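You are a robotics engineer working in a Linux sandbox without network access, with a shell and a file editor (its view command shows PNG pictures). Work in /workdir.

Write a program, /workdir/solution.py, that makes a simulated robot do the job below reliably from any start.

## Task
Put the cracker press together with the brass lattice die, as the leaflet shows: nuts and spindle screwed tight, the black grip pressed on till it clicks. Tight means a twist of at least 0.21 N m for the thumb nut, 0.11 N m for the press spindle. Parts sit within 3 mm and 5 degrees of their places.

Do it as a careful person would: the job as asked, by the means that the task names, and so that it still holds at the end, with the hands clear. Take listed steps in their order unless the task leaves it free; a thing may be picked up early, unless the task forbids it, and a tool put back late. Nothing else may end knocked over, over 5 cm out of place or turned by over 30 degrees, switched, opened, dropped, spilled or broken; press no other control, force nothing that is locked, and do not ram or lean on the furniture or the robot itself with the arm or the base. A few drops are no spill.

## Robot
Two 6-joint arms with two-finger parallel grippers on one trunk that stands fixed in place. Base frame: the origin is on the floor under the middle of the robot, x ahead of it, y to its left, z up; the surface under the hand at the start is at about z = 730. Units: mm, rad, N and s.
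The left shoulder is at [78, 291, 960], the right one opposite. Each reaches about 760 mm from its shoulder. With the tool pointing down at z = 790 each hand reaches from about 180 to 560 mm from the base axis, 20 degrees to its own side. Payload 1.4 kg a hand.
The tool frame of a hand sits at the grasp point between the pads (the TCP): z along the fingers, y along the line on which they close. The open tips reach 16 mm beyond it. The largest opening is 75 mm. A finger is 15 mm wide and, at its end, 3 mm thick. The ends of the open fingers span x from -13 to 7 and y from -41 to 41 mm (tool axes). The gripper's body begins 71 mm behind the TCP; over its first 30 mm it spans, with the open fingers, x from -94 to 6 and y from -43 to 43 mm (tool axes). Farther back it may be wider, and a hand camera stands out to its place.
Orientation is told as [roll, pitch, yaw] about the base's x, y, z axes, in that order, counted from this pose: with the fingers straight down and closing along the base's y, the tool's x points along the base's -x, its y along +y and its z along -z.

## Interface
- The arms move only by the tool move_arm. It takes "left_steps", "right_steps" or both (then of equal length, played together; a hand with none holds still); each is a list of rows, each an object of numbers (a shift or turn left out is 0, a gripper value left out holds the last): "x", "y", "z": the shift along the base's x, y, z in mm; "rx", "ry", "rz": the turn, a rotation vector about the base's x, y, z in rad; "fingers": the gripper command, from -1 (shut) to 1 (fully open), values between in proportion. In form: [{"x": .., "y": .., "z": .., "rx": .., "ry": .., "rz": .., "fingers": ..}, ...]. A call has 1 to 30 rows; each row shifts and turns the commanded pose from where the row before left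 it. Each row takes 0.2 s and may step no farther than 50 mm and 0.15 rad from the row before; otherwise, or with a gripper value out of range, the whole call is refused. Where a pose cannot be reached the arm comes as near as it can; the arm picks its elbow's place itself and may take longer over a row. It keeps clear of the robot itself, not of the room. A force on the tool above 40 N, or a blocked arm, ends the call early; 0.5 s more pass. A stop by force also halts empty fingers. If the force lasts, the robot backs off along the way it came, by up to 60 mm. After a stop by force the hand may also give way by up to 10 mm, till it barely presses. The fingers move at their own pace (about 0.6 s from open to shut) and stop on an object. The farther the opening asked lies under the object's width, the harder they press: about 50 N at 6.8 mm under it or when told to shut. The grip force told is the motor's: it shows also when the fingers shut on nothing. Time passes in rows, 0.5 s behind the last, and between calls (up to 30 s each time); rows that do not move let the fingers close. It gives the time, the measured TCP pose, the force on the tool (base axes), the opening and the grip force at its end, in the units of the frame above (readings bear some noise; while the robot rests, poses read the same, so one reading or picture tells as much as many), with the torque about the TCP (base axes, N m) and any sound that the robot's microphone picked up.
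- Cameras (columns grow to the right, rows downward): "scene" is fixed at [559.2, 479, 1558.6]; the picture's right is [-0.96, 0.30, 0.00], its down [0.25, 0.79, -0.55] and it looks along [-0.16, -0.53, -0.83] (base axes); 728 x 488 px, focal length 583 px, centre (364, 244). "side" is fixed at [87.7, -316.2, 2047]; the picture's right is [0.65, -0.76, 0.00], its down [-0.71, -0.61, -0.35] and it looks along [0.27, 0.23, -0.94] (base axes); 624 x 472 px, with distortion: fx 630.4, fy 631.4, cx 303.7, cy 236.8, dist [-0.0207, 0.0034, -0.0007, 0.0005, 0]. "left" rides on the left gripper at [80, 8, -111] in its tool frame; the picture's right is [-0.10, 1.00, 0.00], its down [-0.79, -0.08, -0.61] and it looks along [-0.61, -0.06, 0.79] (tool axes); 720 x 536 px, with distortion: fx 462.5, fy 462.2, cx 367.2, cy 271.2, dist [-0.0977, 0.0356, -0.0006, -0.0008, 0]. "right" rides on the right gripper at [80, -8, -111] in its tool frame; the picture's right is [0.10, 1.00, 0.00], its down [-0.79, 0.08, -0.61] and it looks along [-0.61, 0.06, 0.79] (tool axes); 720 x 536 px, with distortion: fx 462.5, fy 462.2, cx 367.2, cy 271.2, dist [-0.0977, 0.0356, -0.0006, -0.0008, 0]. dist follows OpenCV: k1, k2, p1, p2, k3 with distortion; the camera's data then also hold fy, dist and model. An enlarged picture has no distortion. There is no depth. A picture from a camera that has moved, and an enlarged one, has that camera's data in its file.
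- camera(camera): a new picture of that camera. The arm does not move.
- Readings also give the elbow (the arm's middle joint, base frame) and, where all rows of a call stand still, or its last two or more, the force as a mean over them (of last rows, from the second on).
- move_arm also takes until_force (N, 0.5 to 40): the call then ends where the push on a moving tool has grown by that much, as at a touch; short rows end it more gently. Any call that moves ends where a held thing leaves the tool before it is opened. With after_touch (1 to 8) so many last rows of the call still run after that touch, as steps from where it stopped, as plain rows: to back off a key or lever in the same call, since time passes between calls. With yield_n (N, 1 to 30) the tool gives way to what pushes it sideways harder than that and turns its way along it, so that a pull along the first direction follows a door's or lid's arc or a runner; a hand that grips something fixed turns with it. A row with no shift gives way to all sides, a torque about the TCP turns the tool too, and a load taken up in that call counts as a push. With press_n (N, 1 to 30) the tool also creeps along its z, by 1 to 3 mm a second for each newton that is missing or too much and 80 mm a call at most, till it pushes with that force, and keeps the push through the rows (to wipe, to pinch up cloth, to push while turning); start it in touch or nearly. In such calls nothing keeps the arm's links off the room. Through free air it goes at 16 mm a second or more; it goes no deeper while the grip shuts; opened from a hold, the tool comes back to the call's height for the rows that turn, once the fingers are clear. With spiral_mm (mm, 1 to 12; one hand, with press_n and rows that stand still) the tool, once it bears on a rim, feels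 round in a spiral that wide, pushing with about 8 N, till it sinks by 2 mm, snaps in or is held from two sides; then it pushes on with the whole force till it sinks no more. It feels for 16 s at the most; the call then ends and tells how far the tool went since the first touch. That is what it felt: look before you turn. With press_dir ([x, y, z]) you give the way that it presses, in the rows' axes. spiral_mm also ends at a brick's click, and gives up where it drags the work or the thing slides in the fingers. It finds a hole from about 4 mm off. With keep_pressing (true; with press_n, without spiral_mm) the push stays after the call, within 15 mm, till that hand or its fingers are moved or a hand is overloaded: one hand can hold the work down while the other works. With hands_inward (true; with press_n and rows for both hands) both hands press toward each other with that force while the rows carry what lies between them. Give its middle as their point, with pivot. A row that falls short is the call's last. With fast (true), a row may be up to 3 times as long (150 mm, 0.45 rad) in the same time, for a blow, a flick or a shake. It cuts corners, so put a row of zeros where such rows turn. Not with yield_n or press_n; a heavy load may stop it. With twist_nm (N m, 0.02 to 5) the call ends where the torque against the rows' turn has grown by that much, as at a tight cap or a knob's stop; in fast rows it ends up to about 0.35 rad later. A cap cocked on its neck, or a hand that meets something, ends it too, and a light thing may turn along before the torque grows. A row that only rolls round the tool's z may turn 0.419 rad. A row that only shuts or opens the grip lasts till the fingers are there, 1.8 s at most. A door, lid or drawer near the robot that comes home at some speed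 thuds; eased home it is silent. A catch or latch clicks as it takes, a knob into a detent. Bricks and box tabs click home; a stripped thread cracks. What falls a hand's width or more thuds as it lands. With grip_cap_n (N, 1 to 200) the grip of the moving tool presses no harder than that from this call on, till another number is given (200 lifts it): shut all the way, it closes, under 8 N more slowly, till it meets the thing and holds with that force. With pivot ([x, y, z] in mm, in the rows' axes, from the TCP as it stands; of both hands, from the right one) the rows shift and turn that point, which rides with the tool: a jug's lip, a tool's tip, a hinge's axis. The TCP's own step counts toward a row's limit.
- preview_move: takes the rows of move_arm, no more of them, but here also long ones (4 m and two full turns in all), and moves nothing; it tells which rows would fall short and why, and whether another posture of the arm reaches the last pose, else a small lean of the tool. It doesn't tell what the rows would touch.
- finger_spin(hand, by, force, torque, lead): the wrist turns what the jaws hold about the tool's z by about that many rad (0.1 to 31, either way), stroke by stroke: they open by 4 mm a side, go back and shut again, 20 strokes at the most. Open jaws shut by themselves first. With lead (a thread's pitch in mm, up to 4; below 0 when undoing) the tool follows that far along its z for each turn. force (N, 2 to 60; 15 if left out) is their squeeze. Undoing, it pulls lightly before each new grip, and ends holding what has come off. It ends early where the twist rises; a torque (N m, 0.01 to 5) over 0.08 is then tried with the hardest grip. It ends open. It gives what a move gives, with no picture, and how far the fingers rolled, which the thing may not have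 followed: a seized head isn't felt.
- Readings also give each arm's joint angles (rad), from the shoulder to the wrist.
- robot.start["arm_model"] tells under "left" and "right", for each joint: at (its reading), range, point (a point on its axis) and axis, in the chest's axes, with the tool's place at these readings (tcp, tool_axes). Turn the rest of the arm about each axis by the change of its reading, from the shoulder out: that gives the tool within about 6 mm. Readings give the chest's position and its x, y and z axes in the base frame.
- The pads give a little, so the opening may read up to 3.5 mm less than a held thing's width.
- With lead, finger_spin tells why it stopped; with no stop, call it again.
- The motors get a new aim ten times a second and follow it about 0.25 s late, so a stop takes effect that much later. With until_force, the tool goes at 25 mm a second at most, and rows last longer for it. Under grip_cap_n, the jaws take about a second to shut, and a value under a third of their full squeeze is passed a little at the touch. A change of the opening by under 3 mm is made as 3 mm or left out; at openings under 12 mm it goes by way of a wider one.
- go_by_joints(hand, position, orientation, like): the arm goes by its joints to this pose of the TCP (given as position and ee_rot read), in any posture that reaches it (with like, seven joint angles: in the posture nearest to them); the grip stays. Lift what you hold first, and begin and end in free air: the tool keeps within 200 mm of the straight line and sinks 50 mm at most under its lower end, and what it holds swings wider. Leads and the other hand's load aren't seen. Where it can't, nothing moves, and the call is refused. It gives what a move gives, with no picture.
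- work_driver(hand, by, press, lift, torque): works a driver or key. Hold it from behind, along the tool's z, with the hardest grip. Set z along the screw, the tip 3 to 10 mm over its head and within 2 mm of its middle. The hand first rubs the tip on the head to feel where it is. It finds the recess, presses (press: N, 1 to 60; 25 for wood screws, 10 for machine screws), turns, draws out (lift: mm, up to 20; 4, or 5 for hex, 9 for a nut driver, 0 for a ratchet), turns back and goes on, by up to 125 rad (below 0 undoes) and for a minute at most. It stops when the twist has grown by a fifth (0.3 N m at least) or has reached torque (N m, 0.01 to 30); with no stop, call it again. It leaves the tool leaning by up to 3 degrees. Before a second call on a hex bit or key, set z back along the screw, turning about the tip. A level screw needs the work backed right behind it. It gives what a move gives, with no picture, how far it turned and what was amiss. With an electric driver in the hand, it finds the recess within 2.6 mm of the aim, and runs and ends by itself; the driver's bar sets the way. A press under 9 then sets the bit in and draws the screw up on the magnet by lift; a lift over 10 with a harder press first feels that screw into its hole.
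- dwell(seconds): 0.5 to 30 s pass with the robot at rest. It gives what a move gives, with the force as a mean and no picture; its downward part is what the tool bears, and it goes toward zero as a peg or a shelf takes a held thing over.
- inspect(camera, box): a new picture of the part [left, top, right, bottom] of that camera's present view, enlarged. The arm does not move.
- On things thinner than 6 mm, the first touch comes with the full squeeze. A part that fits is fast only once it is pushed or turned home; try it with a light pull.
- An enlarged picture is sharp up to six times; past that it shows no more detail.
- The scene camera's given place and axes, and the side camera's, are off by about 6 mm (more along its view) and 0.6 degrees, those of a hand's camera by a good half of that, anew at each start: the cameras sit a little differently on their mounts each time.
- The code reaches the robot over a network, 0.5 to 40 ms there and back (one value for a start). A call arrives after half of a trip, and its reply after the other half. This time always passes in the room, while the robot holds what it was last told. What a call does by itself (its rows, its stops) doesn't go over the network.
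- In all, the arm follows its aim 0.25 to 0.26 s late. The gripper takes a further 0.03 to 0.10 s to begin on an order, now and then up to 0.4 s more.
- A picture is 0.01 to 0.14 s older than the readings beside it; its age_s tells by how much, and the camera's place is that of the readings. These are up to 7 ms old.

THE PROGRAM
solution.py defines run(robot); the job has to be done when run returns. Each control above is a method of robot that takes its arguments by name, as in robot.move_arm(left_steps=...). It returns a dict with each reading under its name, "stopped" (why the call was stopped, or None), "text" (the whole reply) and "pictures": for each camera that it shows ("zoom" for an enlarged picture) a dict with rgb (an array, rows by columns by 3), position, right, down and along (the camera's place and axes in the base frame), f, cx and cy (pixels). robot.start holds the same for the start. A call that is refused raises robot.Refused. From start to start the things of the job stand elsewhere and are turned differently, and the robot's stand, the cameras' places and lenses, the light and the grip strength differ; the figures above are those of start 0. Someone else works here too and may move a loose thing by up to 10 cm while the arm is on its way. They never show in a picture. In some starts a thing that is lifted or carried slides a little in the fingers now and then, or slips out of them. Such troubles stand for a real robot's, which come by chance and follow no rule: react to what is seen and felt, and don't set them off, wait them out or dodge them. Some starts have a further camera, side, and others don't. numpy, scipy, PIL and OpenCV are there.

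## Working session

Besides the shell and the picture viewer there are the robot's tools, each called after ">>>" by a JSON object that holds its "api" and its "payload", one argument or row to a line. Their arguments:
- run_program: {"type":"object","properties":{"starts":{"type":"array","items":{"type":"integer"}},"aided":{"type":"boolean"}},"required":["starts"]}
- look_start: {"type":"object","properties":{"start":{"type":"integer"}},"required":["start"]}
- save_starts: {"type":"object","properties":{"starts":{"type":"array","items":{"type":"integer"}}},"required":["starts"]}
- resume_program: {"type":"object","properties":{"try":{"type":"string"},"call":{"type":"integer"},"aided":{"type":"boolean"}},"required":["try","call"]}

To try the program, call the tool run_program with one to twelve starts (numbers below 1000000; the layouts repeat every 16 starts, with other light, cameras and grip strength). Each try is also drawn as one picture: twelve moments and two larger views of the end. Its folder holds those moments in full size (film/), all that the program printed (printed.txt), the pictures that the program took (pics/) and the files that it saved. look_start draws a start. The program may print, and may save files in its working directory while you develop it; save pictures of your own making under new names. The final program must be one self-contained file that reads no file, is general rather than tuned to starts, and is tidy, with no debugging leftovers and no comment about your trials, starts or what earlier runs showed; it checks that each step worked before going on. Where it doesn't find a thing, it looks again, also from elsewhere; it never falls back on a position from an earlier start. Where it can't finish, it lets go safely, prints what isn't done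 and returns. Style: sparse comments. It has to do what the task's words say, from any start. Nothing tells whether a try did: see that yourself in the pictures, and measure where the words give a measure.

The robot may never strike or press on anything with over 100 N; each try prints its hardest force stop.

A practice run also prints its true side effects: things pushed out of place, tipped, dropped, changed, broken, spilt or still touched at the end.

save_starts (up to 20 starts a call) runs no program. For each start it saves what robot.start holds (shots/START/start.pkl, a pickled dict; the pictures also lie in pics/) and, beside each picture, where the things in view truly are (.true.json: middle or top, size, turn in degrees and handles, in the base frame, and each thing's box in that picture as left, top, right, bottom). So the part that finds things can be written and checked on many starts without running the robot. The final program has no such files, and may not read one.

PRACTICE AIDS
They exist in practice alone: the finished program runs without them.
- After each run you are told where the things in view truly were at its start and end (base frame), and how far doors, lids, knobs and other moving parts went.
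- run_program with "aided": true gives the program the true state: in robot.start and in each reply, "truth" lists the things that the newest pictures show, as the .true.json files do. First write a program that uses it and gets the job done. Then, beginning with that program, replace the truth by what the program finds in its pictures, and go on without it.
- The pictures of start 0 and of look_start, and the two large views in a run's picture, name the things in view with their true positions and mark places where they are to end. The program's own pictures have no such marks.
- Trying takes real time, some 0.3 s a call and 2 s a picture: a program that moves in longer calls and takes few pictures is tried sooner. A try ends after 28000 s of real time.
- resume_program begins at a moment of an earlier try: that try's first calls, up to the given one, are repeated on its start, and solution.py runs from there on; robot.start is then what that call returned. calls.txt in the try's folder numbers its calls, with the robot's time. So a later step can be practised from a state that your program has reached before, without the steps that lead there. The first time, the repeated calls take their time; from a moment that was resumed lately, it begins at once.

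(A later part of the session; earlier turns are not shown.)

```bash
cd /workdir; cat src/b_parts.py src/c_arm.py
```

```text
# ---------------------------------------------------------------- the press

PAD = np.array([0.0, 0.0, 13.0])
ROD, ROD_TOP = 60.0, 209.5

STAND = [blank(slab(55, 85, 0, 14)), slab(37.9, 77.8, 60.5, 72, [(0, 0, 20.2)]),
         *[disc(12.5, 13, 62, y=y) for y in (ROD, -ROD)], *[disc(3.7, 72, 208.4, y=y) for y in (ROD, -ROD)]]
YOKED = STAND + [slab(15, 76, 177, 189, [(0, ROD, 4.75), (0, -ROD, 4.75), (0, 0, 6.8)])]


class Kind:
    """A part: its shape (upright, foot at z = 0), its looks, how it is gripped and where it belongs on the stand."""

    width = pad = seat = entry = weight = drop = sides = lies = pitch = play = 0
    squeeze, depth, tilt, marks, ends, leans, least = 200, PAD[2], rad(25), [], [], [], 0.52

    def __init__(self, name, shape, **facts):
        self.name, self.shape, self.plain = name, shape, self
        self.__dict__.update(facts)
        self.cloud = np.vstack([s.skin(5) for s in shape if s.opaque])
        self.low, self.high = self.cloud.min(0), self.cloud.max(0)
        self.height, self.middle = self.high[2], (self.low + self.high) / 2
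        self.size = max(self.high - self.low)
        self.hover = min(self.height - self.pad, 20) + 25

    def held_at(self, pad, width):
        """The same part, gripped elsewhere."""
        other = object.__new__(Kind)
        vars(other).update(vars(self), pad=pad, width=width)
        return other

    def distance(self, P):
        return np.min([s.distance(P) for s in self.shape if s.opaque], axis=0)

    @cached_property
    def core(self):
        P = np.mgrid[tuple(slice(a + 1.5, b, 2.5) for a, b in zip(self.low, self.high))].reshape(3, -1).T
        P = P[self.distance(P) < -1.2]
        return P[::len(P) // 150 + 1]

    def __reduce__(self):  # DEV
        return next(k for k, v in globals().items() if v is self.plain)  # DEV


def die_shape():
    return [disc(19.5, 0, 8), disc(29, 8, 16), disc(22.4, 16, 32), disc(21.3, 32, 34.2)]


def lobes(r, z):
    points = ring_points(r, z, 36)
    points[:, :2] *= 1 + 0.04 * np.cos(np.arange(36) * pi / 3)[:, None]
    return wire([*points, points[0]])


def streaks(r, z0, z1, n):
    return [wire(ends) for ends in zip(ring_points(r, z0, n), ring_points(r, z1, n))]


def ridges(r, levels):
    return [wire([*ring_points(r, z, 8), (r, 0, z)]) for z in levels]


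# Tints: logarithms of brightness, red over green and green over blue, against the board's.
BRASS, STEEL, BLACK = (-0.45, 0.12, 0.62), (-0.15, -0.13, -0.26), (-0.92, -0.15, -0.3)

DIE = Kind("lattice die", die_shape(), tint=BRASS, width=44.6, pad=26, seat=64, entry=8, weight=3.3, leans=[1.97])
STAR = Kind("star die", die_shape(), tint=STEEL)
RING = Kind("sealing ring", [disc(29, 0, 8, 23.2)], tint=(-0.45, 0.55, 0.3), width=58, pad=6.2, seat=80, entry=18, squeeze=4)
BARREL = Kind("barrel", [disc(27, 0, 80, 23)], tint=(-0.45, 0.02, 0.0), width=54, pad=60, seat=88, entry=10, weight=3.0)
PISTON = Kind("piston", [disc(22, 0, 26), disc(9, 26, 50)], tint=(0.05, -0.14, -0.25),
              width=18, pad=44, seat=98, entry=70, weight=0.7, drop=21, leans=[2.06])
COLLAR = Kind("collar", [disc(22.3, 0, 6, 12), disc(29, 6, 15, 12)], tint=BLACK, width=58, pad=11.5, seat=162, entry=6, weight=0.8)
YOKE = Kind("yoke", [slab(76, 15, 0, 12, [(ROD, 0, 4.75), (-ROD, 0, 4.75), (0, 0, 6.8)])], tint=(-0.9, 0.8, -0.24),
            width=30, pad=6.5, seat=177, entry=32.5, weight=4.0, sides=2, play=0.13)
NUT = Kind("thumb nut", [disc(9, 0, 3, 4.2), disc(14.8, 3, 14, 4.2)], tint=BRASS, least=0.34,
           width=29.4, pad=8.5, seat=189, entry=20.5, weight=0.7, drop=7.3, pitch=1.25,
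           turn_at=13.5, turn_depth=2, turn_tilts=rad([72, 80, 65]))
SPINDLE = Kind("spindle", [disc(5.9, 0, 21), disc(14, 21, 42), disc(6, 42, 58)], tint=STEEL, lies=pi / 2, least=0.3,
               marks=streaks(14, 22, 41, 14) + streaks(6, 44, 57, 7) + ridges(6.4, range(2, 19, 3)),
               width=28, pad=31.5, seat=168, entry=23.5, weight=1.2, depth=8, tilt=rad(65), drop=9.3, pitch=1.75,
               turn_at=38, turn_depth=6, turn_tilts=rad([57, 50, 65, 42]), ends=[(9, 12), (51, 12)])
GRIP = Kind("grip", [disc(12.7, 0, 16), blank(prism(ring_points(26.5, 0, 12), 16.7, 26.4)),
                     blank(prism(ring_points(23, 0, 12), 26, 29.4)), lobes(27.2, 16.7), lobes(27.2, 26.4), lobes(24.3, 29.5)],
            tint=BLACK, least=0.5, width=54, pad=21.5, seat=212, entry=14, weight=0.5, leans=[0.88])
SOCKET = Kind("socket", [disc(14.2, 0, 22, 6.6)], tint=(-0.4, 0.08, 0.1))
FRAME = Kind("press stand", STAND)
LEAFLET = Kind("leaflet", [Solid([(x, y, z) for x, z in ((148, 0), (330, 270), (360, 270), (360, 0)) for y in (-218, 218)])])
PARTS = [BARREL, RING, PISTON, COLLAR, DIE, STAR, GRIP, YOKE, SOCKET, NUT, NUT, SPINDLE]


class Thing:
    def __init__(self, kind, T, merit=1.0):
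        self.kind, self.T, self.merit, self.examined = kind, T, merit, False

    @property
    def middle(self):
        return apply(self.T, self.kind.middle)

    @property
    def least(self):
        """The merit with which it counts as seen again."""
        return 0.8 * np.clip(self.merit, 0.3, self.kind.least)

    def clearance(self, P, enough):
        """The least distance to the points, which are given as rows x, y, z."""
        reach = abs(self.T[:3, :3]) @ (self.kind.high - self.kind.middle) + enough
        for i, mid in zip((2, 1, 0), self.middle[::-1]):
            P = P[:, abs(P[i] - mid) < reach[i]]
            if not P.size:
                return enough
        return self.kind.distance((P.T - self.T[:3, 3]) @ self.T[:3, :3]).min()

    def overlaps(self, other):
        return other.clearance(apply(self.T, self.kind.cloud).T, 0) < -3.5
# ---------------------------------------------------------------- arms

LIMITS = np.array([[-2.5, 2.5], [-1.45, 1.98], [0.48, 2.95], [-1.48, 1.48], [0.2, 2.94], [-1.98, 1.98]])
UPPER, FORE, BEND, WRIST, TOOL = 264.0, hypot(60, 245), atan2(60, 245), 74.0, np.array([44.0, 0.0, 166.3])

# What the readings miss: joint offsets, joint play, sag per mm of lever, base shift, camera mount.
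OFFSET, PLAY, SAG, BASE, MOUNT = slice(0, 6), slice(6, 12), slice(12, 18), slice(18, 21), slice(21, 27)
SAG_MEAN = rad([0, 0.0007, 0.001, 0.006, 0.003, 0])
PLAY_SIZE = rad([0.14, 0.1, 0.1, 0.2, 0.22, 0.2])
STIFFNESS = 1000 * np.array([80.0, 80, 80, 10, 10, 10])
STICK = 0.004
ERROR_SIZE = np.r_[rad([1.5, 1.2, 1.2, 2, 2, 2]), PLAY_SIZE, 0.7 * SAG_MEAN + 1e-7, 11, 11, 3, [0.5] * 3, [0.008] * 3]
FLOOR = spread(0.1, 0.1, 0.1, 0.001, 0.001, 0.001)


class Trouble(Exception):
    """A step did not work."""


class NoWay(Trouble):
    """A move was given up for want of room."""


class Stopped(Trouble):
    """The robot ended a move early."""


class Chain:
    """Closed-form kinematics: a yaw joint, three pitch joints and a two-joint wrist."""

    def __init__(self, side, chest):
        self.s = s = -1 if side == "left" else 1
        self.base = np.array(chest) + (60, -300 * s, 0)
        self.rest = np.array([[1.0, 0, 0], [0, 0, s], [0, -s, 0]])

    def fk(self, q):
        a, b, c = q[1], q[1] + q[2] - BEND, q[1] + q[2] + q[3]
        yaw = turn([0, 0, self.s * q[0]])
        wrist = [20 + UPPER * sin(a) + FORE * sin(b) + WRIST * sin(c), 0, UPPER * cos(a) + FORE * cos(b) + WRIST * cos(c)]
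        R = yaw @ turn([0, c, 0]) @ turn([self.s * q[4], 0, 0]) @ turn([0, q[5], 0]) @ self.rest
        return pose(R, self.base + yaw @ wrist + R @ TOOL)

    def ik(self, T):
        x, y, z = T[:3, 3] - T[:3, :3] @ TOOL - self.base
        yaw = atan2(y, x)
        M = turn([0, 0, -yaw]) @ T[:3, :3] @ self.rest.T
        c = atan2(self.s * M[0, 1], self.s * M[2, 1])
        r, z = hypot(x, y) - 20 - WRIST * sin(c), z - WRIST * cos(c)
        elbow = acos(np.clip((r * r + z * z - UPPER ** 2 - FORE ** 2) / (2 * UPPER * FORE), -1, 1))
        a = atan2(r, z) - atan2(FORE * sin(elbow), UPPER + FORE * cos(elbow))
        return np.array([self.s * yaw, a, elbow + BEND, wrap(c - a - elbow - BEND), acos(np.clip(M[1, 1], -1, 1)),
                         atan2(self.s * M[1, 0], -self.s * M[1, 2])])

    def jacobian(self, q):
        """For the point between the pads."""
        T = self.fk(q)
        out = np.zeros((6, 6))
        for i, d in enumerate(1e-5 * np.eye(6)):
            step = (self.fk(q + d) - T) / 1e-5
            W = step[:3, :3] @ T[:3, :3].T
            out[:, i] = *apply(step, PAD), W[2, 1], W[0, 2], W[1, 0]
        return out

    def links(self, q):
        """Points along the forearm and wrist."""
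        a, b, c = q[1], q[1] + q[2] - BEND, q[1] + q[2] + q[3]
        elbow, fore, wrist = (n * np.array([sin(t), 0, cos(t)]) for n, t in ((UPPER, a), (FORE, b), (WRIST, c)))
        points = [elbow + t * fore for t in np.linspace(0, 1, 9)] + [elbow + fore + t * wrist for t in (0.5, 1)]
        return self.base + (np.array(points) + (20, 0, 0)) @ turn([0, 0, self.s * q[0]]).T

    def levers(self, q):
        """How far the hand's weight hangs out from each joint."""
        a, b, c = q[1], q[1] + q[2] - BEND, q[1] + q[2] + q[3]
        hand = (WRIST + 36 * sin(q[4])) * sin(c)
        return np.array([0, UPPER * sin(a) + FORE * sin(b) + hand, FORE * sin(b) + hand, hand, -36 * cos(q[4]) * cos(c), 0])


def slack(q):
    return min((q - LIMITS[:, 0]).min(), (LIMITS[:, 1] - q).min())


def eased(length):
    n = max(1, int(np.ceil(1.5 * length)))
    t = np.arange(1, n + 1) / n
    return t * t * (3 - 2 * t)


class Arm:
    """Moves and sees in the true frame of the stand, learning what its readings miss."""

    load, free_level = None, 0.0

    def __init__(self, cell, side):
        self.cell, self.side = cell, side
        self.chain = Chain(side, cell.now["chest position"])
        self.forget()
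        self.mount, self.cmd = np.eye(4), self.read
        self.goal, self.trim, self.push = self.q, np.zeros(6), np.zeros(6)

    def forget(self):
        self.x, self.P = np.zeros(len(ERROR_SIZE)), spread(*ERROR_SIZE)
        self.x[SAG] = SAG_MEAN

    def reading(self, name):
        return np.array(self.cell.now[f"{self.side}_{name}"])

    @property
    def read(self):
        return pose(Rotation.from_euler("xyz", self.reading("ee_rot")).as_matrix() @ DOWN, self.reading("position"))

    @property
    def q(self):
        return self.chain.ik(self.read)

    @property
    def gap(self):
        return float(self.reading("finger_gap"))

    @property
    def tool(self):
        return self.tool_at(self.q)

    def tool_at(self, q, x=None):
        x = self.x if x is None else x
        return shift(*x[BASE]) @ self.chain.fk(q + x[OFFSET] + x[PLAY] + x[SAG] * self.chain.levers(q))

    def joints_for(self, T):
        q = self.chain.ik(shift(*-self.x[BASE]) @ T) - self.x[OFFSET] - self.x[PLAY]
        return q - self.x[SAG] * self.chain.levers(q)

    def joints_near(self, T):
        """Joint angles within their range: where a pose is out of reach, the pads keep their place and the tool leans."""
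        q, weight = self.joints_for(T), np.array([1, 1, 1, 50, 50, 50])
        if slack(q) < 0:
            for _ in range(8):
                q = np.clip(q, *LIMITS.T)
                free = (q > LIMITS[:, 0]) & (q < LIMITS[:, 1])
                miss = weight * diff(T @ shift(*PAD), self.tool_at(q) @ shift(*PAD))
                step = np.linalg.lstsq(weight[:, None] * self.chain.jacobian(q)[:, free], miss, rcond=None)[0]
                q[free] += step * min(1, 0.2 / (norm(step) + 1e-9))
        return np.clip(q, *LIMITS.T)

    def relaxed(self, T, most):
        """The tool pose, with its closing line tipped by up to most where the arm falls short of it."""
        axis = np.cross(T[:3, 1], UP)
        axis *= np.sign(T[:3, 1] @ (T[:3, 3] - self.chain.base))
        for angle in np.arange(0, most + 0.005, 0.01):
            tipped = nudge(T @ shift(*PAD), np.r_[0, 0, 0, angle * axis]) @ shift(*-PAD)
            if slack(self.joints_for(tipped)) > 0.04:
                break
        return tipped

    # ------------------------------------------------------------ seeing

    def find_fingers(self, picture):
        """Learn how the camera sits on the hand from where the fingers show."""
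        view = View(picture)
        view.T = inv(self.read) @ view.T
        dark = view.showing(cv2.GaussianBlur(view.rgb.max(2), (0, 0), 1.5) < 75)
        shape, cov, found = finger_edges(self.gap), spread(8, 8, 8, 0.006, 0.006, 0.006), []
        for depth in (-8, 0, 8):
            T = fit([dark], shape, shift(*depth * view.T[:3, 2]), cov, (20, 14, 10, 6, 4), mean=np.eye(4))[0]
            found.append(fit([view], shape, T, cov, mean=np.eye(4)))
        T, score, _ = max(found, key=lambda f: f[1])
        self.mount = inv(T)
        return score

    def eye_at(self, view, x):
        return self.tool_at(view.q, x) @ nudge(np.eye(4), x[MOUNT]) @ self.mount @ view.on_hand

    def refresh(self, view):
        view.T, view.tool = self.eye_at(view, self.x), self.tool_at(view.q)
        other = self.cell.other(self)
        view.covers = [(hand_shape(view.gap), view.tool), (hand_shape(round(other.gap)), other.tool)]
        return view

    def view_of(self, picture):
        view = View(picture)
        view.q, view.on_hand, view.gap = self.q, inv(self.read) @ view.T, round(self.gap)
        return self.refresh(view)

    def look(self, box=None):
        if box is None:
            return self.view_of(self.cell.call("camera", camera=self.side)["pictures"][self.side])
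        return self.view_of(self.cell.call("inspect", camera=self.side, box=box)["pictures"]["zoom"])

    def slope(self, model, x):
        """A pose that depends on the errors x, and its derivative."""
        here = model(x)
        return here, np.array([diff(model(x + d), here) for d in 0.01 * np.diag(ERROR_SIZE)]).T / (0.01 * ERROR_SIZE)

    def doubt(self, model, P=None):
        J = self.slope(model, self.x)[1]
        return J @ (self.P if P is None else P) @ J.T + FLOOR

    def seeming(self, view, T):
        return lambda x: view.T @ inv(self.eye_at(view, x)) @ T

    def carrying(self, x):
        return self.tool_at(self.q, x) @ self.load.T

    def learn(self, model, view, shape, others=(), least=0.5):
        """Correct the errors by where the view shows a shape whose pose there is model(errors)."""
        T = model(self.x)
        seen, score, left = locate(view, shape, T, self.doubt(model), others)
        if 0 < score < 0.65:
            loose = self.P.copy()
            loose[PLAY, PLAY] += spread(*3 * PLAY_SIZE)
            again = locate(view, shape, T, self.doubt(model, loose), others)
            if again[1] > max(least, score + 0.08):
                (seen, score, left), self.P = again, loose
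        if score > least:
            x = self.x
            for _ in range(2):
                expected, J = self.slope(model, x)
                gain = self.P @ J.T @ inv(J @ self.P @ J.T + FLOOR)
                x = self.x + gain @ (diff(seen, expected) + J @ (x - self.x))
            self.x, self.P = x, self.P - gain @ J @ self.P + gain @ left @ gain.T
        return score

    def anchor(self, view, shape, T, others=(), least=0.5):
        score = self.learn(self.seeming(view, T), view, shape, others, least)
        self.refresh(view)
        return score

    def age(self, moved):
        """Play is taken up anew as the joints move or their load changes."""
        keep = np.ones(len(self.x))
        keep[PLAY] = 0.9 * np.exp(-abs(moved) / 0.1)
        self.x = self.x * keep
        self.P = self.P * np.outer(keep, keep) + np.diag((1 - keep ** 2) * ERROR_SIZE ** 2)

    # ------------------------------------------------------------ moving

    def run(self, rows, **options):
        before = self.q
        for i in range(0, len(rows), 30):
            reply = self.cell.call("move_arm", **{f"{self.side}_steps": rows[i:i + 30]}, **options)
            short = any("out of reach" in key for key in reply) or self.reading("joint angles")[3] < BEND
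            if reply["stopped"] or short:
                self.cmd, self.goal, self.trim, self.push = self.read, self.q, np.zeros(6), np.zeros(6)
                break
        self.age(self.q - before)
        if norm(diff(self.read, self.cmd)[:3]) > 9 and "press_n" not in options:  # DEV
            P("      LAG", self.cell.robot.n, dd(self.read, self.cmd)[:3], self.reading("wrist_force"), self.q)  # DEV
        if reply["stopped"]:
            raise Stopped(reply["stopped"])
        if short:
            P("SHORT", [v for k, v in reply.items() if "out of reach" in k])  # DEV
            self.resync()
            raise NoWay(f"the {self.side} arm fell short")

    def resync(self):
        """Command the pose that is read, when the robot has shifted the commanded one by itself."""
        self.cmd, self.goal, self.trim, self.push = self.read, self.q, np.zeros(6), np.zeros(6)
        self.cell.call("go_by_joints", hand=self.side, position=self.reading("position").tolist(),
                       orientation=self.reading("ee_rot").tolist(), like=np.insert(self.q, 2, 0).tolist())

    def follow(self, qs, push=None, **options):
        """Run through joint angles while the wrench that the hand exerts (N, N mm) goes over to push."""
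        push = self.push if push is None else np.r_[push, np.zeros(6 - len(push))]
        weight = np.r_[self.load.kind.weight * UP if self.load else np.zeros(3), 0, 0, 0]
        rows = []
        for i, q in enumerate(qs):
            self.trim = np.clip(self.trim + q - self.goal, np.minimum(self.trim, -STICK), np.maximum(self.trim, STICK))
            wrench = weight + push + (self.push - push) * (1 - (i + 1) / len(qs))
            lead = self.trim + self.chain.jacobian(q).T @ wrench / STIFFNESS
            T = self.chain.fk(np.clip(q + lead, *(LIMITS + (-0.05, 0.05)).T))
            d = diff(T, self.cmd)
            n = int(max(norm(d[:3]) / 49, norm(d[3:]) / 0.148)) + 1
            rows += [dict(zip(("x", "y", "z", "rx", "ry", "rz"), map(float, d / n)))] * n
            self.cmd, self.goal = T, q
        self.age(self.chain.jacobian(q).T @ (push - self.push) / 5000)
        self.push = push
        return self.run(rows, **options)

    def trace(self, poses, push=None, **options):
        return self.follow([self.joints_near(T) for T in poses], push, **options)

    def glide(self, legs):
        qs, a = [], self.goal
        for b, pace in legs:
            path = [self.chain.fk(a + t * (b - a)) for t in np.linspace(0, 1, 5)]
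            d = np.array([diff(v, u) for u, v in zip(path, path[1:])])
            length = max(norm(d[:, :3], axis=1).sum(), 320 * norm(d[:, 3:], axis=1).sum()) / pace
            qs += [a + t * (b - a) for t in eased(length)] + [b]
            a = b
        return self.follow(qs, ())

    def reach(self, T, push=(), pace=12.0, rows=1, **options):
        """Go straight to a pose."""
        start = self.tool_at(self.goal)
        d = diff(T, start)
        steps = eased(max(norm(d[:3]) / pace, 300 * norm(d[3:]) / pace, rows / 1.5))
        return self.trace([nudge(start, t * d) for t in steps], push, **options)

    def withdraw(self):
        """Rise to the level from which the hand last went down."""
        rise = self.free_level - self.tool[2, 3]
        if rise > 3:
            self.reach(shift(z=rise) @ self.tool, pace=8)

    def fingers(self, gap, **options):
        with suppress(NoWay):
            self.run([{"fingers": float(np.clip(gap / 37.5 - 1, -1, 1))}], **options)

    def settle(self, goal, within=0.5, point=PAD, tries=6):
        """Creep up on a pose against the joints' friction."""
        for _ in range(tries):
            error = diff(goal @ shift(*point), self.tool @ shift(*point))
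            if norm(error[:3]) < within and norm(error[3:]) < within / 60:
                return True
            q = self.joints_near(goal)
            J = np.diag([1, 1, 1, 200, 200, 200]) @ self.chain.jacobian(q)
            damped = np.linalg.solve(J.T @ J + 45 ** 2 * np.eye(6), J.T @ J)
            miss, lead = damped @ (q - self.q), damped @ (self.goal + self.trim - self.q)
            way = np.sign(miss) * (abs(miss) > within / np.array([700, 700, 500, 330, 250, 120]))
            trim = self.goal + self.trim - q + 0.8 * miss * abs(way) + way * np.clip(0.002 - way * lead, 0, 0.006)
            self.goal, self.trim = q, trim * 0.03 / max(*abs(trim), 0.03)
            self.follow([q])
        return False
```

```bash
cd /workdir; cat src/d_cell.py src/f_hand.py
```

```text
# ---------------------------------------------------------------- the work place

TABLE, BOARD = 730.0, 742.0
BOARD_EDGES = np.array([[-190, -305], [360, 305]])
HAND = Kind("hand", hand_shape(75) + [slab(90, 35, -260, -95, x=-10)])
LIMB = Kind("limb", [disc(40, -40, 40)])
TRUNK = Thing(Kind("trunk", [disc(140, 740, 1140)]), np.eye(4))
CAMERA = np.array([80.0, 0.0, -110.0])
PARK = np.array([-0.45, -0.1, 1.75, 1.2, pi / 2, 0.0])


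class Cell:
    """The robot, what stands around it, and ways between."""

    def __init__(self, robot):
        self.robot, self.now = robot, dict(robot.start)
        self.arms = [Arm(self, side) for side in ("left", "right")]
        self.stand, self.centre, self.fixed, self.loose, self.heard = None, np.zeros(3), [], [], []

    @property
    def things(self):
        return self.fixed + self.loose

    def call(self, name, **arguments):
        try:
            reply = getattr(self.robot, name)(**arguments)
        except self.robot.Refused as refusal:
            raise Trouble(f"the robot refused: {refusal}") from refusal
        self.now.update(reply)
        self.heard += [str(reply["heard"])] if reply.get("heard") else []
        return reply

    def other(self, arm):
        return self.arms[arm is self.arms[0]]

    def around(self, T, *skip):
        """What may hide a thing at T."""
        return [(t.kind.shape, t.T) for t in self.things
                if t not in skip and t.kind is not LEAFLET and norm(t.T[:2, 3] - T[:2, 3]) < 220]

    @staticmethod
    def body(arm):
        return [Thing(HAND, arm.tool)] + [Thing(LIMB, shift(*p)) for p in arm.chain.links(arm.q)[::2]]

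    def room(self, arm, tool, gap, load=None, skip=(), enough=25.0, alone=False):
        """The least distance between the arm, with its load, and anything else."""
        P = hand_cloud(round(gap))
        if load:
            P = np.vstack([P, apply(load.T, load.kind.cloud)])
        grace = np.maximum(0, 12 + 0.25 * np.minimum(P[:, 2], 0))
        P, links = tool[:3, :3] @ P.T + tool[:3, 3:], arm.chain.links(arm.chain.ik(tool)).T
        least = min(enough, (P[2] + grace).min() - BOARD)
        low = P[:2, P[2] < BOARD].T - self.centre[:2]
        least = np.max([BOARD_EDGES[0] - low, low - BOARD_EDGES[1]], axis=(0, 2), initial=-1e3).min(initial=least)
        for t in [TRUNK, *self.things, *([] if alone else self.body(self.other(arm)))]:
            if t not in skip:
                margin = 35 * (t.kind in (HAND, LIMB))
                least = min(least, t.clearance(P, max(least, 0) + margin) - margin)
                if t.kind.height > 100 or margin:
                    least = min(least, t.clearance(links, max(least, 0) + margin + 42) - margin - 42)
        return least

    def travel(self, arm, goal):
        """Go to the joint angles by the shortest clear way that is found."""
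        def room(q):
            return self.room(arm, arm.tool_at(q), arm.gap, arm.load, enough=40)

        def raised(q):
            T, out = arm.tool_at(q), [q]
            outward = np.r_[T[:2, 3] - arm.chain.base[:2], 0]
            outward /= norm(outward)
            behind = np.cross(UP, T[:3, 1])
            behind *= np.sign(behind @ outward) / (norm(behind) + 1e-9)
            steps = [up * UP - back * behind for up, back in ((40, 0), (90, 0), (150, 0), (220, 0), (290, 0), (25, 80),
                                                              (70, 60), (70, 130), (220, 120))]
            aside = np.sign(T[1, 3] - self.stand[1, 3]) if self.stand is not None else 0
            for step in steps + [(0, 50 * aside, 20), (0, 70 * aside, 80)]:
                for lift in (0, 0.25, 0.5, 0.8):
                    via = arm.joints_for(nudge(T, np.r_[step, lift * np.cross(outward, UP)]))
                    if slack(via) > 0:
                        out.append(via)
                        break
            return out

        ends = [(arm.tool_at(q)[:3, 3], 0.6 * room(q)) for q in (arm.goal, goal)]
        if ends[1][1] <= 0:
            raise NoWay(f"no room for the {arm.side} hand")

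        def length(a, b):
            return norm((a - b) * (450, 450, 350, 240, 170, 90))

        def tightest(a, b):
            """The least room on a leg, or 0 where that is too little."""
            t, least, total = 0.0, 40.0, length(a, b) + 1e-6
            while t < 1:
                q = a + t * (b - a)
                here, away = room(q), [norm(arm.tool_at(q)[:3, 3] - p) for p, _ in ends]
                excused = ends[0][1] < 0.5 and away[0] < 8
                if here < min(18, *(max(r, 0.5) + 0.08 * max(d - 40, 0) for d, (_, r) in zip(away, ends))) and not excused:
                    return 0
                t, least = t + max(0.6 * here, 3) / total, min(least, max(here, 1))
            return least

        first, last = raised(arm.goal), raised(goal)
        nodes = first + last + [PARK * (0, 1, 1, 1, 1, 1), PARK]
        n, end = len(first), len(first) + len(last)
        ways = [[0, i, *via, j, n] for i in range(n) for j in range(n, end) for via in ([], [end], [end + 1])]
        ways = [list(dict.fromkeys(w)) for w in ways]
        ways.sort(key=lambda w: sum(length(nodes[i], nodes[j]) + 25 for i, j in zip(w, w[1:])))
        known = {}
        for way in ways:
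            legs = list(zip(way, way[1:]))
            if all(known.get(leg, 1) for leg in legs):
                for i, j in legs:
                    known[i, j] = known.get((i, j)) or tightest(nodes[i], nodes[j])
                    if not known[i, j]:
                        break
                else:
                    arm.free_level = 0
                    arm.glide([(nodes[j], np.clip(2.2 * known[i, j], 14, 45)) for i, j in legs])
                    arm.free_level = arm.tool[2, 3]
                    return
        raise NoWay(f"no clear way for the {arm.side} arm")

    def approach(self, arm, tool, gap):
        """Go to a pose and have the empty fingers so far open there."""
        self.park(self.other(arm))
        early = self.room(arm, arm.tool, gap) > 8
        if early:
            arm.fingers(gap)
        self.travel(arm, arm.joints_near(tool))
        if not early:
            arm.fingers(gap)

    def sight(self, thing, eye):
        """The share of a thing that no other hides from the eye."""
        X = apply(thing.T, thing.kind.core)
        return 1 - np.any([hidden(shape, T, X, eye, -1) for shape, T in self.around(thing.T, thing)] + [X[:, 2] < 0], axis=0).mean()

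    def face(self, arm, target, heading, tilt, distance, thing=None):
        """Turn the hand's camera on the target, from as near the wanted side as there is room and sight for."""
        places = []
        for dh, dt, dd in itertools.product(rad([0, 15, -15, 30, -30, 50, -50, 75, -75]), rad([0, 10, -10, 20, -20, 35]), (0, 30, -30, 70)):
            tool = facing(target, heading + dh, tilt + dt, distance + dd)
            if slack(arm.joints_for(tool)) > 0.02 and apply(tool, hand_cloud(75)[::4])[:, 2].min() > BOARD + 94:
                covered = 1 - self.sight(thing, apply(tool, CAMERA)) if thing else 0
                close = 1 - min(self.fixed[0].clearance(apply(tool, CAMERA)[:, None], 100), 100) / 100
                places.append((dh ** 2 + dt ** 2 + (dd / 150) ** 2 + 4 * covered + 4 * close ** 2, tool))
        roomy = (tool for _, tool in sorted(places, key=lambda p: p[0]) if self.room(arm, tool, arm.gap, arm.load) > 20)
        for tool in itertools.islice(roomy, 0, 12, 3):
            with suppress(NoWay):
                return self.travel(arm, arm.joints_for(tool))
        raise NoWay(f"the {arm.side} hand finds no place to look from")

    def park(self, arm):
        if norm(arm.q - PARK) > 0.2:
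            try:
                self.travel(arm, PARK)
            except NoWay:
                self.travel(self.other(arm), PARK)
                self.travel(arm, PARK)

    # ------------------------------------------------------------ choosing grasps

    def strain(self, arm, tool, rise, play):
        """How awkward it is to work between this pose and one higher by rise; inf when out of reach."""
        cost = 0
        for z in (-3, rise):
            T = arm.relaxed(shift(z=z) @ tool, play) if play else shift(z=z) @ tool
            q = arm.joints_for(T)
            if slack(q) < 0.02:
                return np.inf
            cost += (10 + 3000 * play) * T[2, 1] ** 2 + 0.1 / (slack(q) + 0.05) + 3 * max(0.75 - q[2], 0)
            cost += 0.25 * q[5] ** 2 + 0.5 * (q[4] - pi / 2) ** 2
        return cost

    def options(self, arm, tools, rise, play=0):
        rated = ((self.strain(arm, T, rise, play), T) for T in tools)
        return sorted((r for r in rated if r[0] < np.inf), key=lambda r: r[0])

    def easiest(self, arm, options, rise, gap, skip, bound=np.inf):
        """The best of some rated tool poses once the room around them is counted too."""
        best = bound, None
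        for cost, tool in options:
            if cost >= best[0]:
                break
            worst = cost
            for z in np.linspace(0, rise, 4):
                room = self.room(arm, shift(z=z) @ tool, gap, skip=skip, enough=12, alone=True)
                worst = max(worst, cost + 12 / (room + 1) - 12 / 13 if room > 0 else np.inf)
                if worst >= best[0]:
                    break
            else:
                best = worst, tool
        return best

    def plan(self, thing, seat):
        """The easiest way to take a thing and set it at the seat in one grasp: cost, arm, and both tool poses."""
        kind, ways, on_stand = thing.kind, [], seat[2, 3] > BOARD + 50
        seat, rise = (shift(z=kind.drop) @ seat, kind.entry + 20 - kind.drop) if on_stand else (seat, 35)
        for arm, tilt in itertools.product(self.arms, rad(np.arange(-130, 131, 5))):
            take = self.options(arm, grasps(kind, tilt, thing.T), kind.hover)
            put = take and self.options(arm, grasps(kind, tilt, seat), rise, kind.play * on_stand)
            if put:
                ways.append((min(2 * (tilt - kind.tilt) ** 2, 3), arm, take, put))
        best = np.inf, None, None, None
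        for base, arm, take, put in sorted(ways, key=lambda w: w[0] + w[2][0][0] + w[3][0][0]):
            a, first = self.easiest(arm, take, kind.hover, kind.width + 10, [thing], best[0] - base - put[0][0])
            if first is not None:
                b, last = self.easiest(arm, put, rise, kind.width + 3, [thing], best[0] - base - a)
                if last is not None:
                    best = base + a + b, arm, first, last
        return best


def grasps(kind, tilt, T):
    """Tool poses that hold a part at T with the tool tilted so far from its axis."""
    return spun(kind, T, shift(z=kind.pad) @ pose(aim(0, tilt)) @ shift(z=-kind.depth))


def spun(kind, T, hold):
    """Tool poses with one hold on a part at T, all round it, whose fingers close level and point no higher than level."""
    tools = T @ spins(kind.sides or 48) @ hold
    lowest = tools[:, 2, 3] + 80 * tools[:, 2, 0] - 111 * tools[:, 2, 2]
    return tools[(abs(tools[:, 2, 1]) < 0.28) & (tools[:, 2, 2] < 0.3) & (lowest > TABLE)]


@lru_cache(maxsize=None)
def spins(n):
    return np.array([spin(a) for a in np.arange(n) * 2 * pi / n])


def facing(target, heading, tilt, distance):
    """The tool pose whose camera has the target clear of the fingers."""
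    R = aim(heading, tilt)
    return pose(R, target - R @ (CAMERA + distance * np.array([-0.37, 0, 0.93])))
# ---------------------------------------------------------------- handling


def unspun(T, like):
    """The pose T without its spin about its own axis, counted from another pose."""
    return pose(between(like[:3, 2], T[:3, 2]) @ like[:3, :3], T[:3, 3])


def alike(kind, T, like):
    """Of the poses in which a part looks as it does at T, the one nearest to another pose."""
    if kind.sides:
        return min(T @ spins(kind.sides), key=lambda S: norm(diff(S, like)[3:]))
    return unspun(T, like)


class Handler(Finder):
    """Takes parts and sets them down."""

    def snap(self, name, view, items):  # DEV
        import dbg  # DEV
        dbg.snap(f"v{self.robot.n:04d}_{name}", view, items)  # DEV

    def holds(self, arm):
        return arm.load is not None and abs(arm.gap + 1 - arm.load.kind.width) < 5

    def grasp(self, arm, thing, tool):
        kind = thing.kind
        wide = kind is GRIP and all(self.room(arm, shift(z=z) @ tool, 75, skip=[thing], alone=True) > 6 for z in (0, 15, 30))
        self.approach(arm, shift(z=kind.hover) @ tool, 75 if wide else kind.width + 12)
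        level = abs(thing.T[2, 2]) > 0.99 or abs(thing.T[2, 2]) < 0.1 and kind.lies
        slop = spread(3, 3, 0.1, 0.001, 0.001, 0.05) if level else spread(3, 3, 2, 0.06, 0.06, 0.08)
        for near in (False, True):
            view = arm.look()
            cov = spread(1.5, 1.5, 0.8, 0.008, 0.008, 0.02) if near else arm.doubt(arm.seeming(view, thing.T)) + slop
            T, score, _ = locate(view, kind.shape, thing.T, cov, self.around(thing.T, thing))
            P("  seen", kind.name, round(score, 2), dd(T, thing.T))  # DEV
            self.snap("seen", view, [(kind.shape, T)])  # DEV
            if score > (0.45 if near else 0.3):
                tool, thing.T = alike(kind, T, thing.T) @ inv(thing.T) @ tool, T
            elif not near or score < 0.15 and not refutations(thing, self.refuted):
                self.lose(thing)
            if not near:
                arm.reach(shift(z=kind.hover - 14) @ tool)
                arm.settle(shift(z=kind.hover - 14) @ tool, 1.5, tries=3)
                arm.reach(tool)
            arm.settle(tool, 1.0, tries=4)
            P("  at", dd(arm.tool, tool))  # DEV
        arm.fingers(0, grip_cap_n=kind.squeeze)
        pad = thing.T @ shift(z=kind.pad)
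        off = diff(inv(arm.tool) @ pad, inv(tool) @ pad)
        arm.load = Thing(kind, nudge(inv(tool) @ pad, off * (1, 0, 1, 0, 1, 0)) @ shift(z=-kind.pad))
        P("  gap", kind.name, arm.gap, arm.reading("gripper_force"))  # DEV
        if not self.holds(arm):
            arm.load = None
            arm.fingers(kind.width + 12)
            raise Trouble(f"the fingers missed the {kind.name}")
        (self.loose if thing in self.loose else self.fixed).remove(thing)

    def take(self, arm, thing, tool):
        self.grasp(arm, thing, tool)
        self.lift(arm)
        self.check_load(arm)

    def lift(self, arm):
        """Go straight up, far enough to bring the load off the stand if it is there."""
        kind, T = arm.load.kind, arm.carrying(arm.x)
        rise = kind.hover + 5
        if norm(T[:2, 3] - self.stand[:2, 3]) < 70:
            rise = max(5, BOARD + kind.seat + kind.entry + 20 - T[2, 3])
        arm.reach(shift(z=rise) @ arm.tool)

    def check_load(self, arm):
        """See how the part sits in the fingers, and where the stand is. Gives how clearly the stand showed."""
        load, kind = arm.load, arm.load.kind
        if not self.holds(arm):
            raise Trouble(f"the {kind.name} has left the fingers")
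        view = arm.look()
        expected = view.tool @ load.T
        hiding = self.around(expected)
        T, score, _ = locate(view, kind.shape, expected, spread(1.2, 1.2, 1.2, 0.015, 0.015, 0.015), hiding)
        first = score  # DEV
        if score < 0.6:
            wider = locate(view, kind.shape, expected, self.slide_doubt(view.tool, expected), hiding)
            if wider[1] > score + 0.1:
                T, score, _ = wider
        was = load.T  # DEV
        if score > 0.35:
            load.T = inv(view.tool) @ (T if kind.sides or kind is GRIP else unspun(T, expected))
        seen = 0
        if norm(T[:2, 3] - self.stand[:2, 3]) < 90:
            seen = self.watch(arm) if kind is YOKE else self.anchor(arm, view, (kind.shape, T))
        P("  load", kind.name, round(first, 2), round(score, 2), round(seen, 2), dd(load.T, was), arm.gap)  # DEV
        self.snap("load", view, [(kind.shape, arm.tool @ load.T)] + self.around(self.stand))  # DEV
        return seen

    @staticmethod
    def slide_doubt(tool, T):
        """Covariance of a held part's pose if it may have slid or swung between the pads."""
        x, y, z = tool[:3, :3].T
        modes = np.array([[*4 * x, 0, 0, 0], [*4 * z, 0, 0, 0], 0.12 * np.r_[np.cross(y, T[:3, 3] - apply(tool, PAD)), y]])
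        return modes.T @ modes + spread(0.5, 0.5, 0.5, 0.01, 0.01, 0.01)

    def watch(self, arm):
        """Let the other hand's camera tell where this hand's load is."""
        other = self.other(arm)
        if norm(other.q - PARK) < 0.2:
            return 0
        view = other.look()
        self.anchor(other, view, (arm.load.kind.shape, arm.carrying(arm.x)))
        return arm.learn(arm.carrying, view, arm.load.kind.shape, self.around(self.stand))

    def insert(self, arm, seat, last):
        kind = arm.load.kind
        goal = alike(kind, seat, last @ arm.load.T)

        def at(z, x=0.0, y=0.0, yaw=0.0):
            return arm.relaxed(shift(x, y, z) @ goal @ spin(yaw) @ inv(arm.load.T), kind.play)

        def error():
            self.check_load(arm)
            P("    err", dd(arm.carrying(arm.x), goal), arm.reading("wrist_force"))  # DEV
            return arm.carrying(arm.x)[:3, 3] - seat[:3, 3]

        def sinks(z, enough, rounds, recentre):
            """Stir the part in spirals until it is seen to be low enough."""
            centre, t = np.zeros(2), np.arange(1, 31) / 30
            for radius in range(7, 7 + rounds):
                off = error()
                if off[2] < enough:
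                    return True
                centre -= recentre * np.clip(off[:2], -5, 5)
                r, a = radius * np.minimum(t / 0.88, (1 - t) / 0.12), 8 * pi * t
                yaw = 0.003 * r * np.sin(1.6 * a) * (kind is YOKE)
                arm.trace([at(z, *p) for p in zip(centre[0] + r * np.cos(a), centre[1] + r * np.sin(a), yaw)])
            return error()[2] < enough

        def check_way():
            if min(slack(arm.joints_for(at(z))) for z in (kind.drop, kind.entry + 20)) < 0 \
                    or self.room(arm, at(kind.drop), arm.gap, alone=True) < -1.5:
                raise Trouble(f"the {kind.name} sits badly in the fingers")

        check_way()
        self.travel(arm, arm.joints_near(at(kind.entry + 20)))
        if kind is YOKE:
            self.face(self.other(arm), apply(self.stand, 175 * UP), 0, rad(70), 240)
        if self.check_load(arm) < 0.35:
            raise Trouble("the stand is not where it was")
        for overshoot in (6, 4, 7):
            check_way()
            z = max(kind.entry - overshoot, 0)
            arm.reach(at(kind.entry + 5), pace=6)
            arm.settle(at(kind.entry + 5), 1.0, tries=4)
            arm.reach(at(z), -1.0 * UP, rows=5)
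            if sinks(z, kind.entry - 3, 3, 0.7):
                break
            arm.reach(at(kind.entry + 14))
            self.check_load(arm)
        else:
            raise Trouble(f"the {kind.name} would not go in")
        arm.reach(at(kind.drop), -1.5 * UP * (not kind.drop), pace=6, rows=3)
        if not sinks(kind.drop, kind.drop + 3, 4, 0):
            raise Trouble(f"the {kind.name} would not go home")

    def release(self, arm):
        load, arm.load = arm.load, None
        thing = Thing(load.kind.plain, arm.tool @ load.T)
        arm.trim = np.zeros(6)
        arm.follow([arm.q] * 2, ())
        arm.fingers(load.kind.width + 4)
        arm.reach(shift(z=load.kind.hover + load.kind.drop) @ arm.tool, pace=8)
        return thing

    def free_spots(self, kind, near):
        """Rest poses on the board, the roomy and near ones first."""
        spots = []
        for x, y in itertools.product(range(-150, 100, 25), range(-250, 251, 25)):
            p = self.centre + (x, y, 0)
            room = min(t.clearance(np.array([p + z * UP for z in (5, 25, 65)]).T, 120) for t in self.things)
            if room > kind.size / 2 + 12:
                spots.append((0.15 * norm((p - near)[:2]) - min(room - kind.size / 2, 50), p))
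        spots.sort(key=lambda s: s[0])
        apart = []
        for _, p in spots:
            if all(norm(p - q) > 70 for q in apart):
                apart.append(p)
        return [shift(*p) @ T for p in apart for T in rests(kind.plain)[::2]]

    def set_down(self, arm, tool):
        self.travel(arm, arm.joints_near(shift(z=30) @ tool))
        T = tool @ arm.load.T
        self.check_load(arm)
        arm.reach(T @ inv(arm.load.T), -1.5 * UP, pace=5)
        self.loose.append(self.release(arm))

    def put_back(self, arm):
        """Lay the load on a free spot of the board."""
        kind = arm.load.kind
        for lift, T in itertools.product((0, 5, 12), self.free_spots(kind, arm.tool[:3, 3])):
            tools = spun(kind, shift(z=lift) @ T, inv(arm.load.T))
            tool = self.easiest(arm, self.options(arm, tools, 35), 35, kind.width + 4, [])[1]
            if tool is not None:
                return self.set_down(arm, tool)
        raise NoWay(f"no place to lay the {kind.name} down")

    def foresee(self, thing, seat, coming):
        """What it will cost to bring a part to its seat once some others are on the stand."""
        now, self.fixed = self.fixed, [*self.fixed, *coming]
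        cost, self.fixed = self.plan(thing, seat)[0], now
        return cost

    def shunt(self, thing, seat, coming=()):
        """Lay a part anew so that it can be brought to its seat in one grasp; False if there is no way."""
        plain, best = thing.kind, (np.inf,)
        kinds = [plain] + [plain.held_at(*end) for end in plain.ends]
        self.loose.remove(thing)
        for i, T in enumerate(self.free_spots(plain, thing.middle)):
            if i > 80 or i > 20 and best[0] < 25:
                break
            onward = self.foresee(Thing(plain, T), seat, coming)
            for kind in kinds if onward < best[0] - 2 else ():
                cost, *way = self.plan(Thing(kind, thing.T), T)
                best = min(best, (cost + onward, kind, T, *way), key=lambda b: b[0])
        self.loose.append(thing)
        if best[0] == np.inf:
            return False
        _, thing.kind, T, arm, first, last = best
        P("shunt", best[0], thing.kind.pad, self.where(Thing(plain, T)))  # DEV
        self.take(arm, thing, first)
        self.set_down(arm, alike(plain, T, last @ arm.load.T) @ inv(arm.load.T))
        return True

    def seated(self, kind, seat, near=None):
        """Whether a part is seen in its place. One that is seen askew there counts as loose."""
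        def views():
            if near:
                yield near, near.look()
            for swing, arm in itertools.product((0, 35), self.arms):
                yield from ((arm, view) for view in self.tour(arm, [(due.middle, swing, 15, 240, due)]))

        due, askew = Thing(kind, shift(z=kind.drop * bool(kind.pitch)) @ seat), []
        doubt = spread(1, 1, 2, 0.03, 0.03, 0.02 + 0.3 * (kind is GRIP))
        for arm, view in views():
            self.anchor(arm, view, (kind.shape, due.T))
            T, score, _ = locate(view, kind.shape, due.T, doubt, self.around(seat))
            P("  seated", kind.name, round(score, 2), dd(T, due.T))  # DEV
            self.snap("seated", view, [(kind.shape, T)] + self.around(self.stand))  # DEV
            off = T[:3, 3] - due.T[:3, 3]
            if score > 0.45 and norm(off[:2]) < 2.8 and abs(off[2]) < 2.8 + bool(kind.pitch) and lean(T) < rad(5):
                self.fixed.append(due)
                return True
            T, score, _ = locate(view, kind.shape, shift(z=4) @ due.T, doubt + spread(4, 4, 4, 0.1, 0.1, 0), self.around(seat))
            if score > 0.55 and apply(T, kind.middle)[2] > due.middle[2]:
                askew.append(Thing(kind, T, score))
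        if len(askew) > 1:
            self.loose.append(max(askew, key=lambda t: t.merit))
        return False
```

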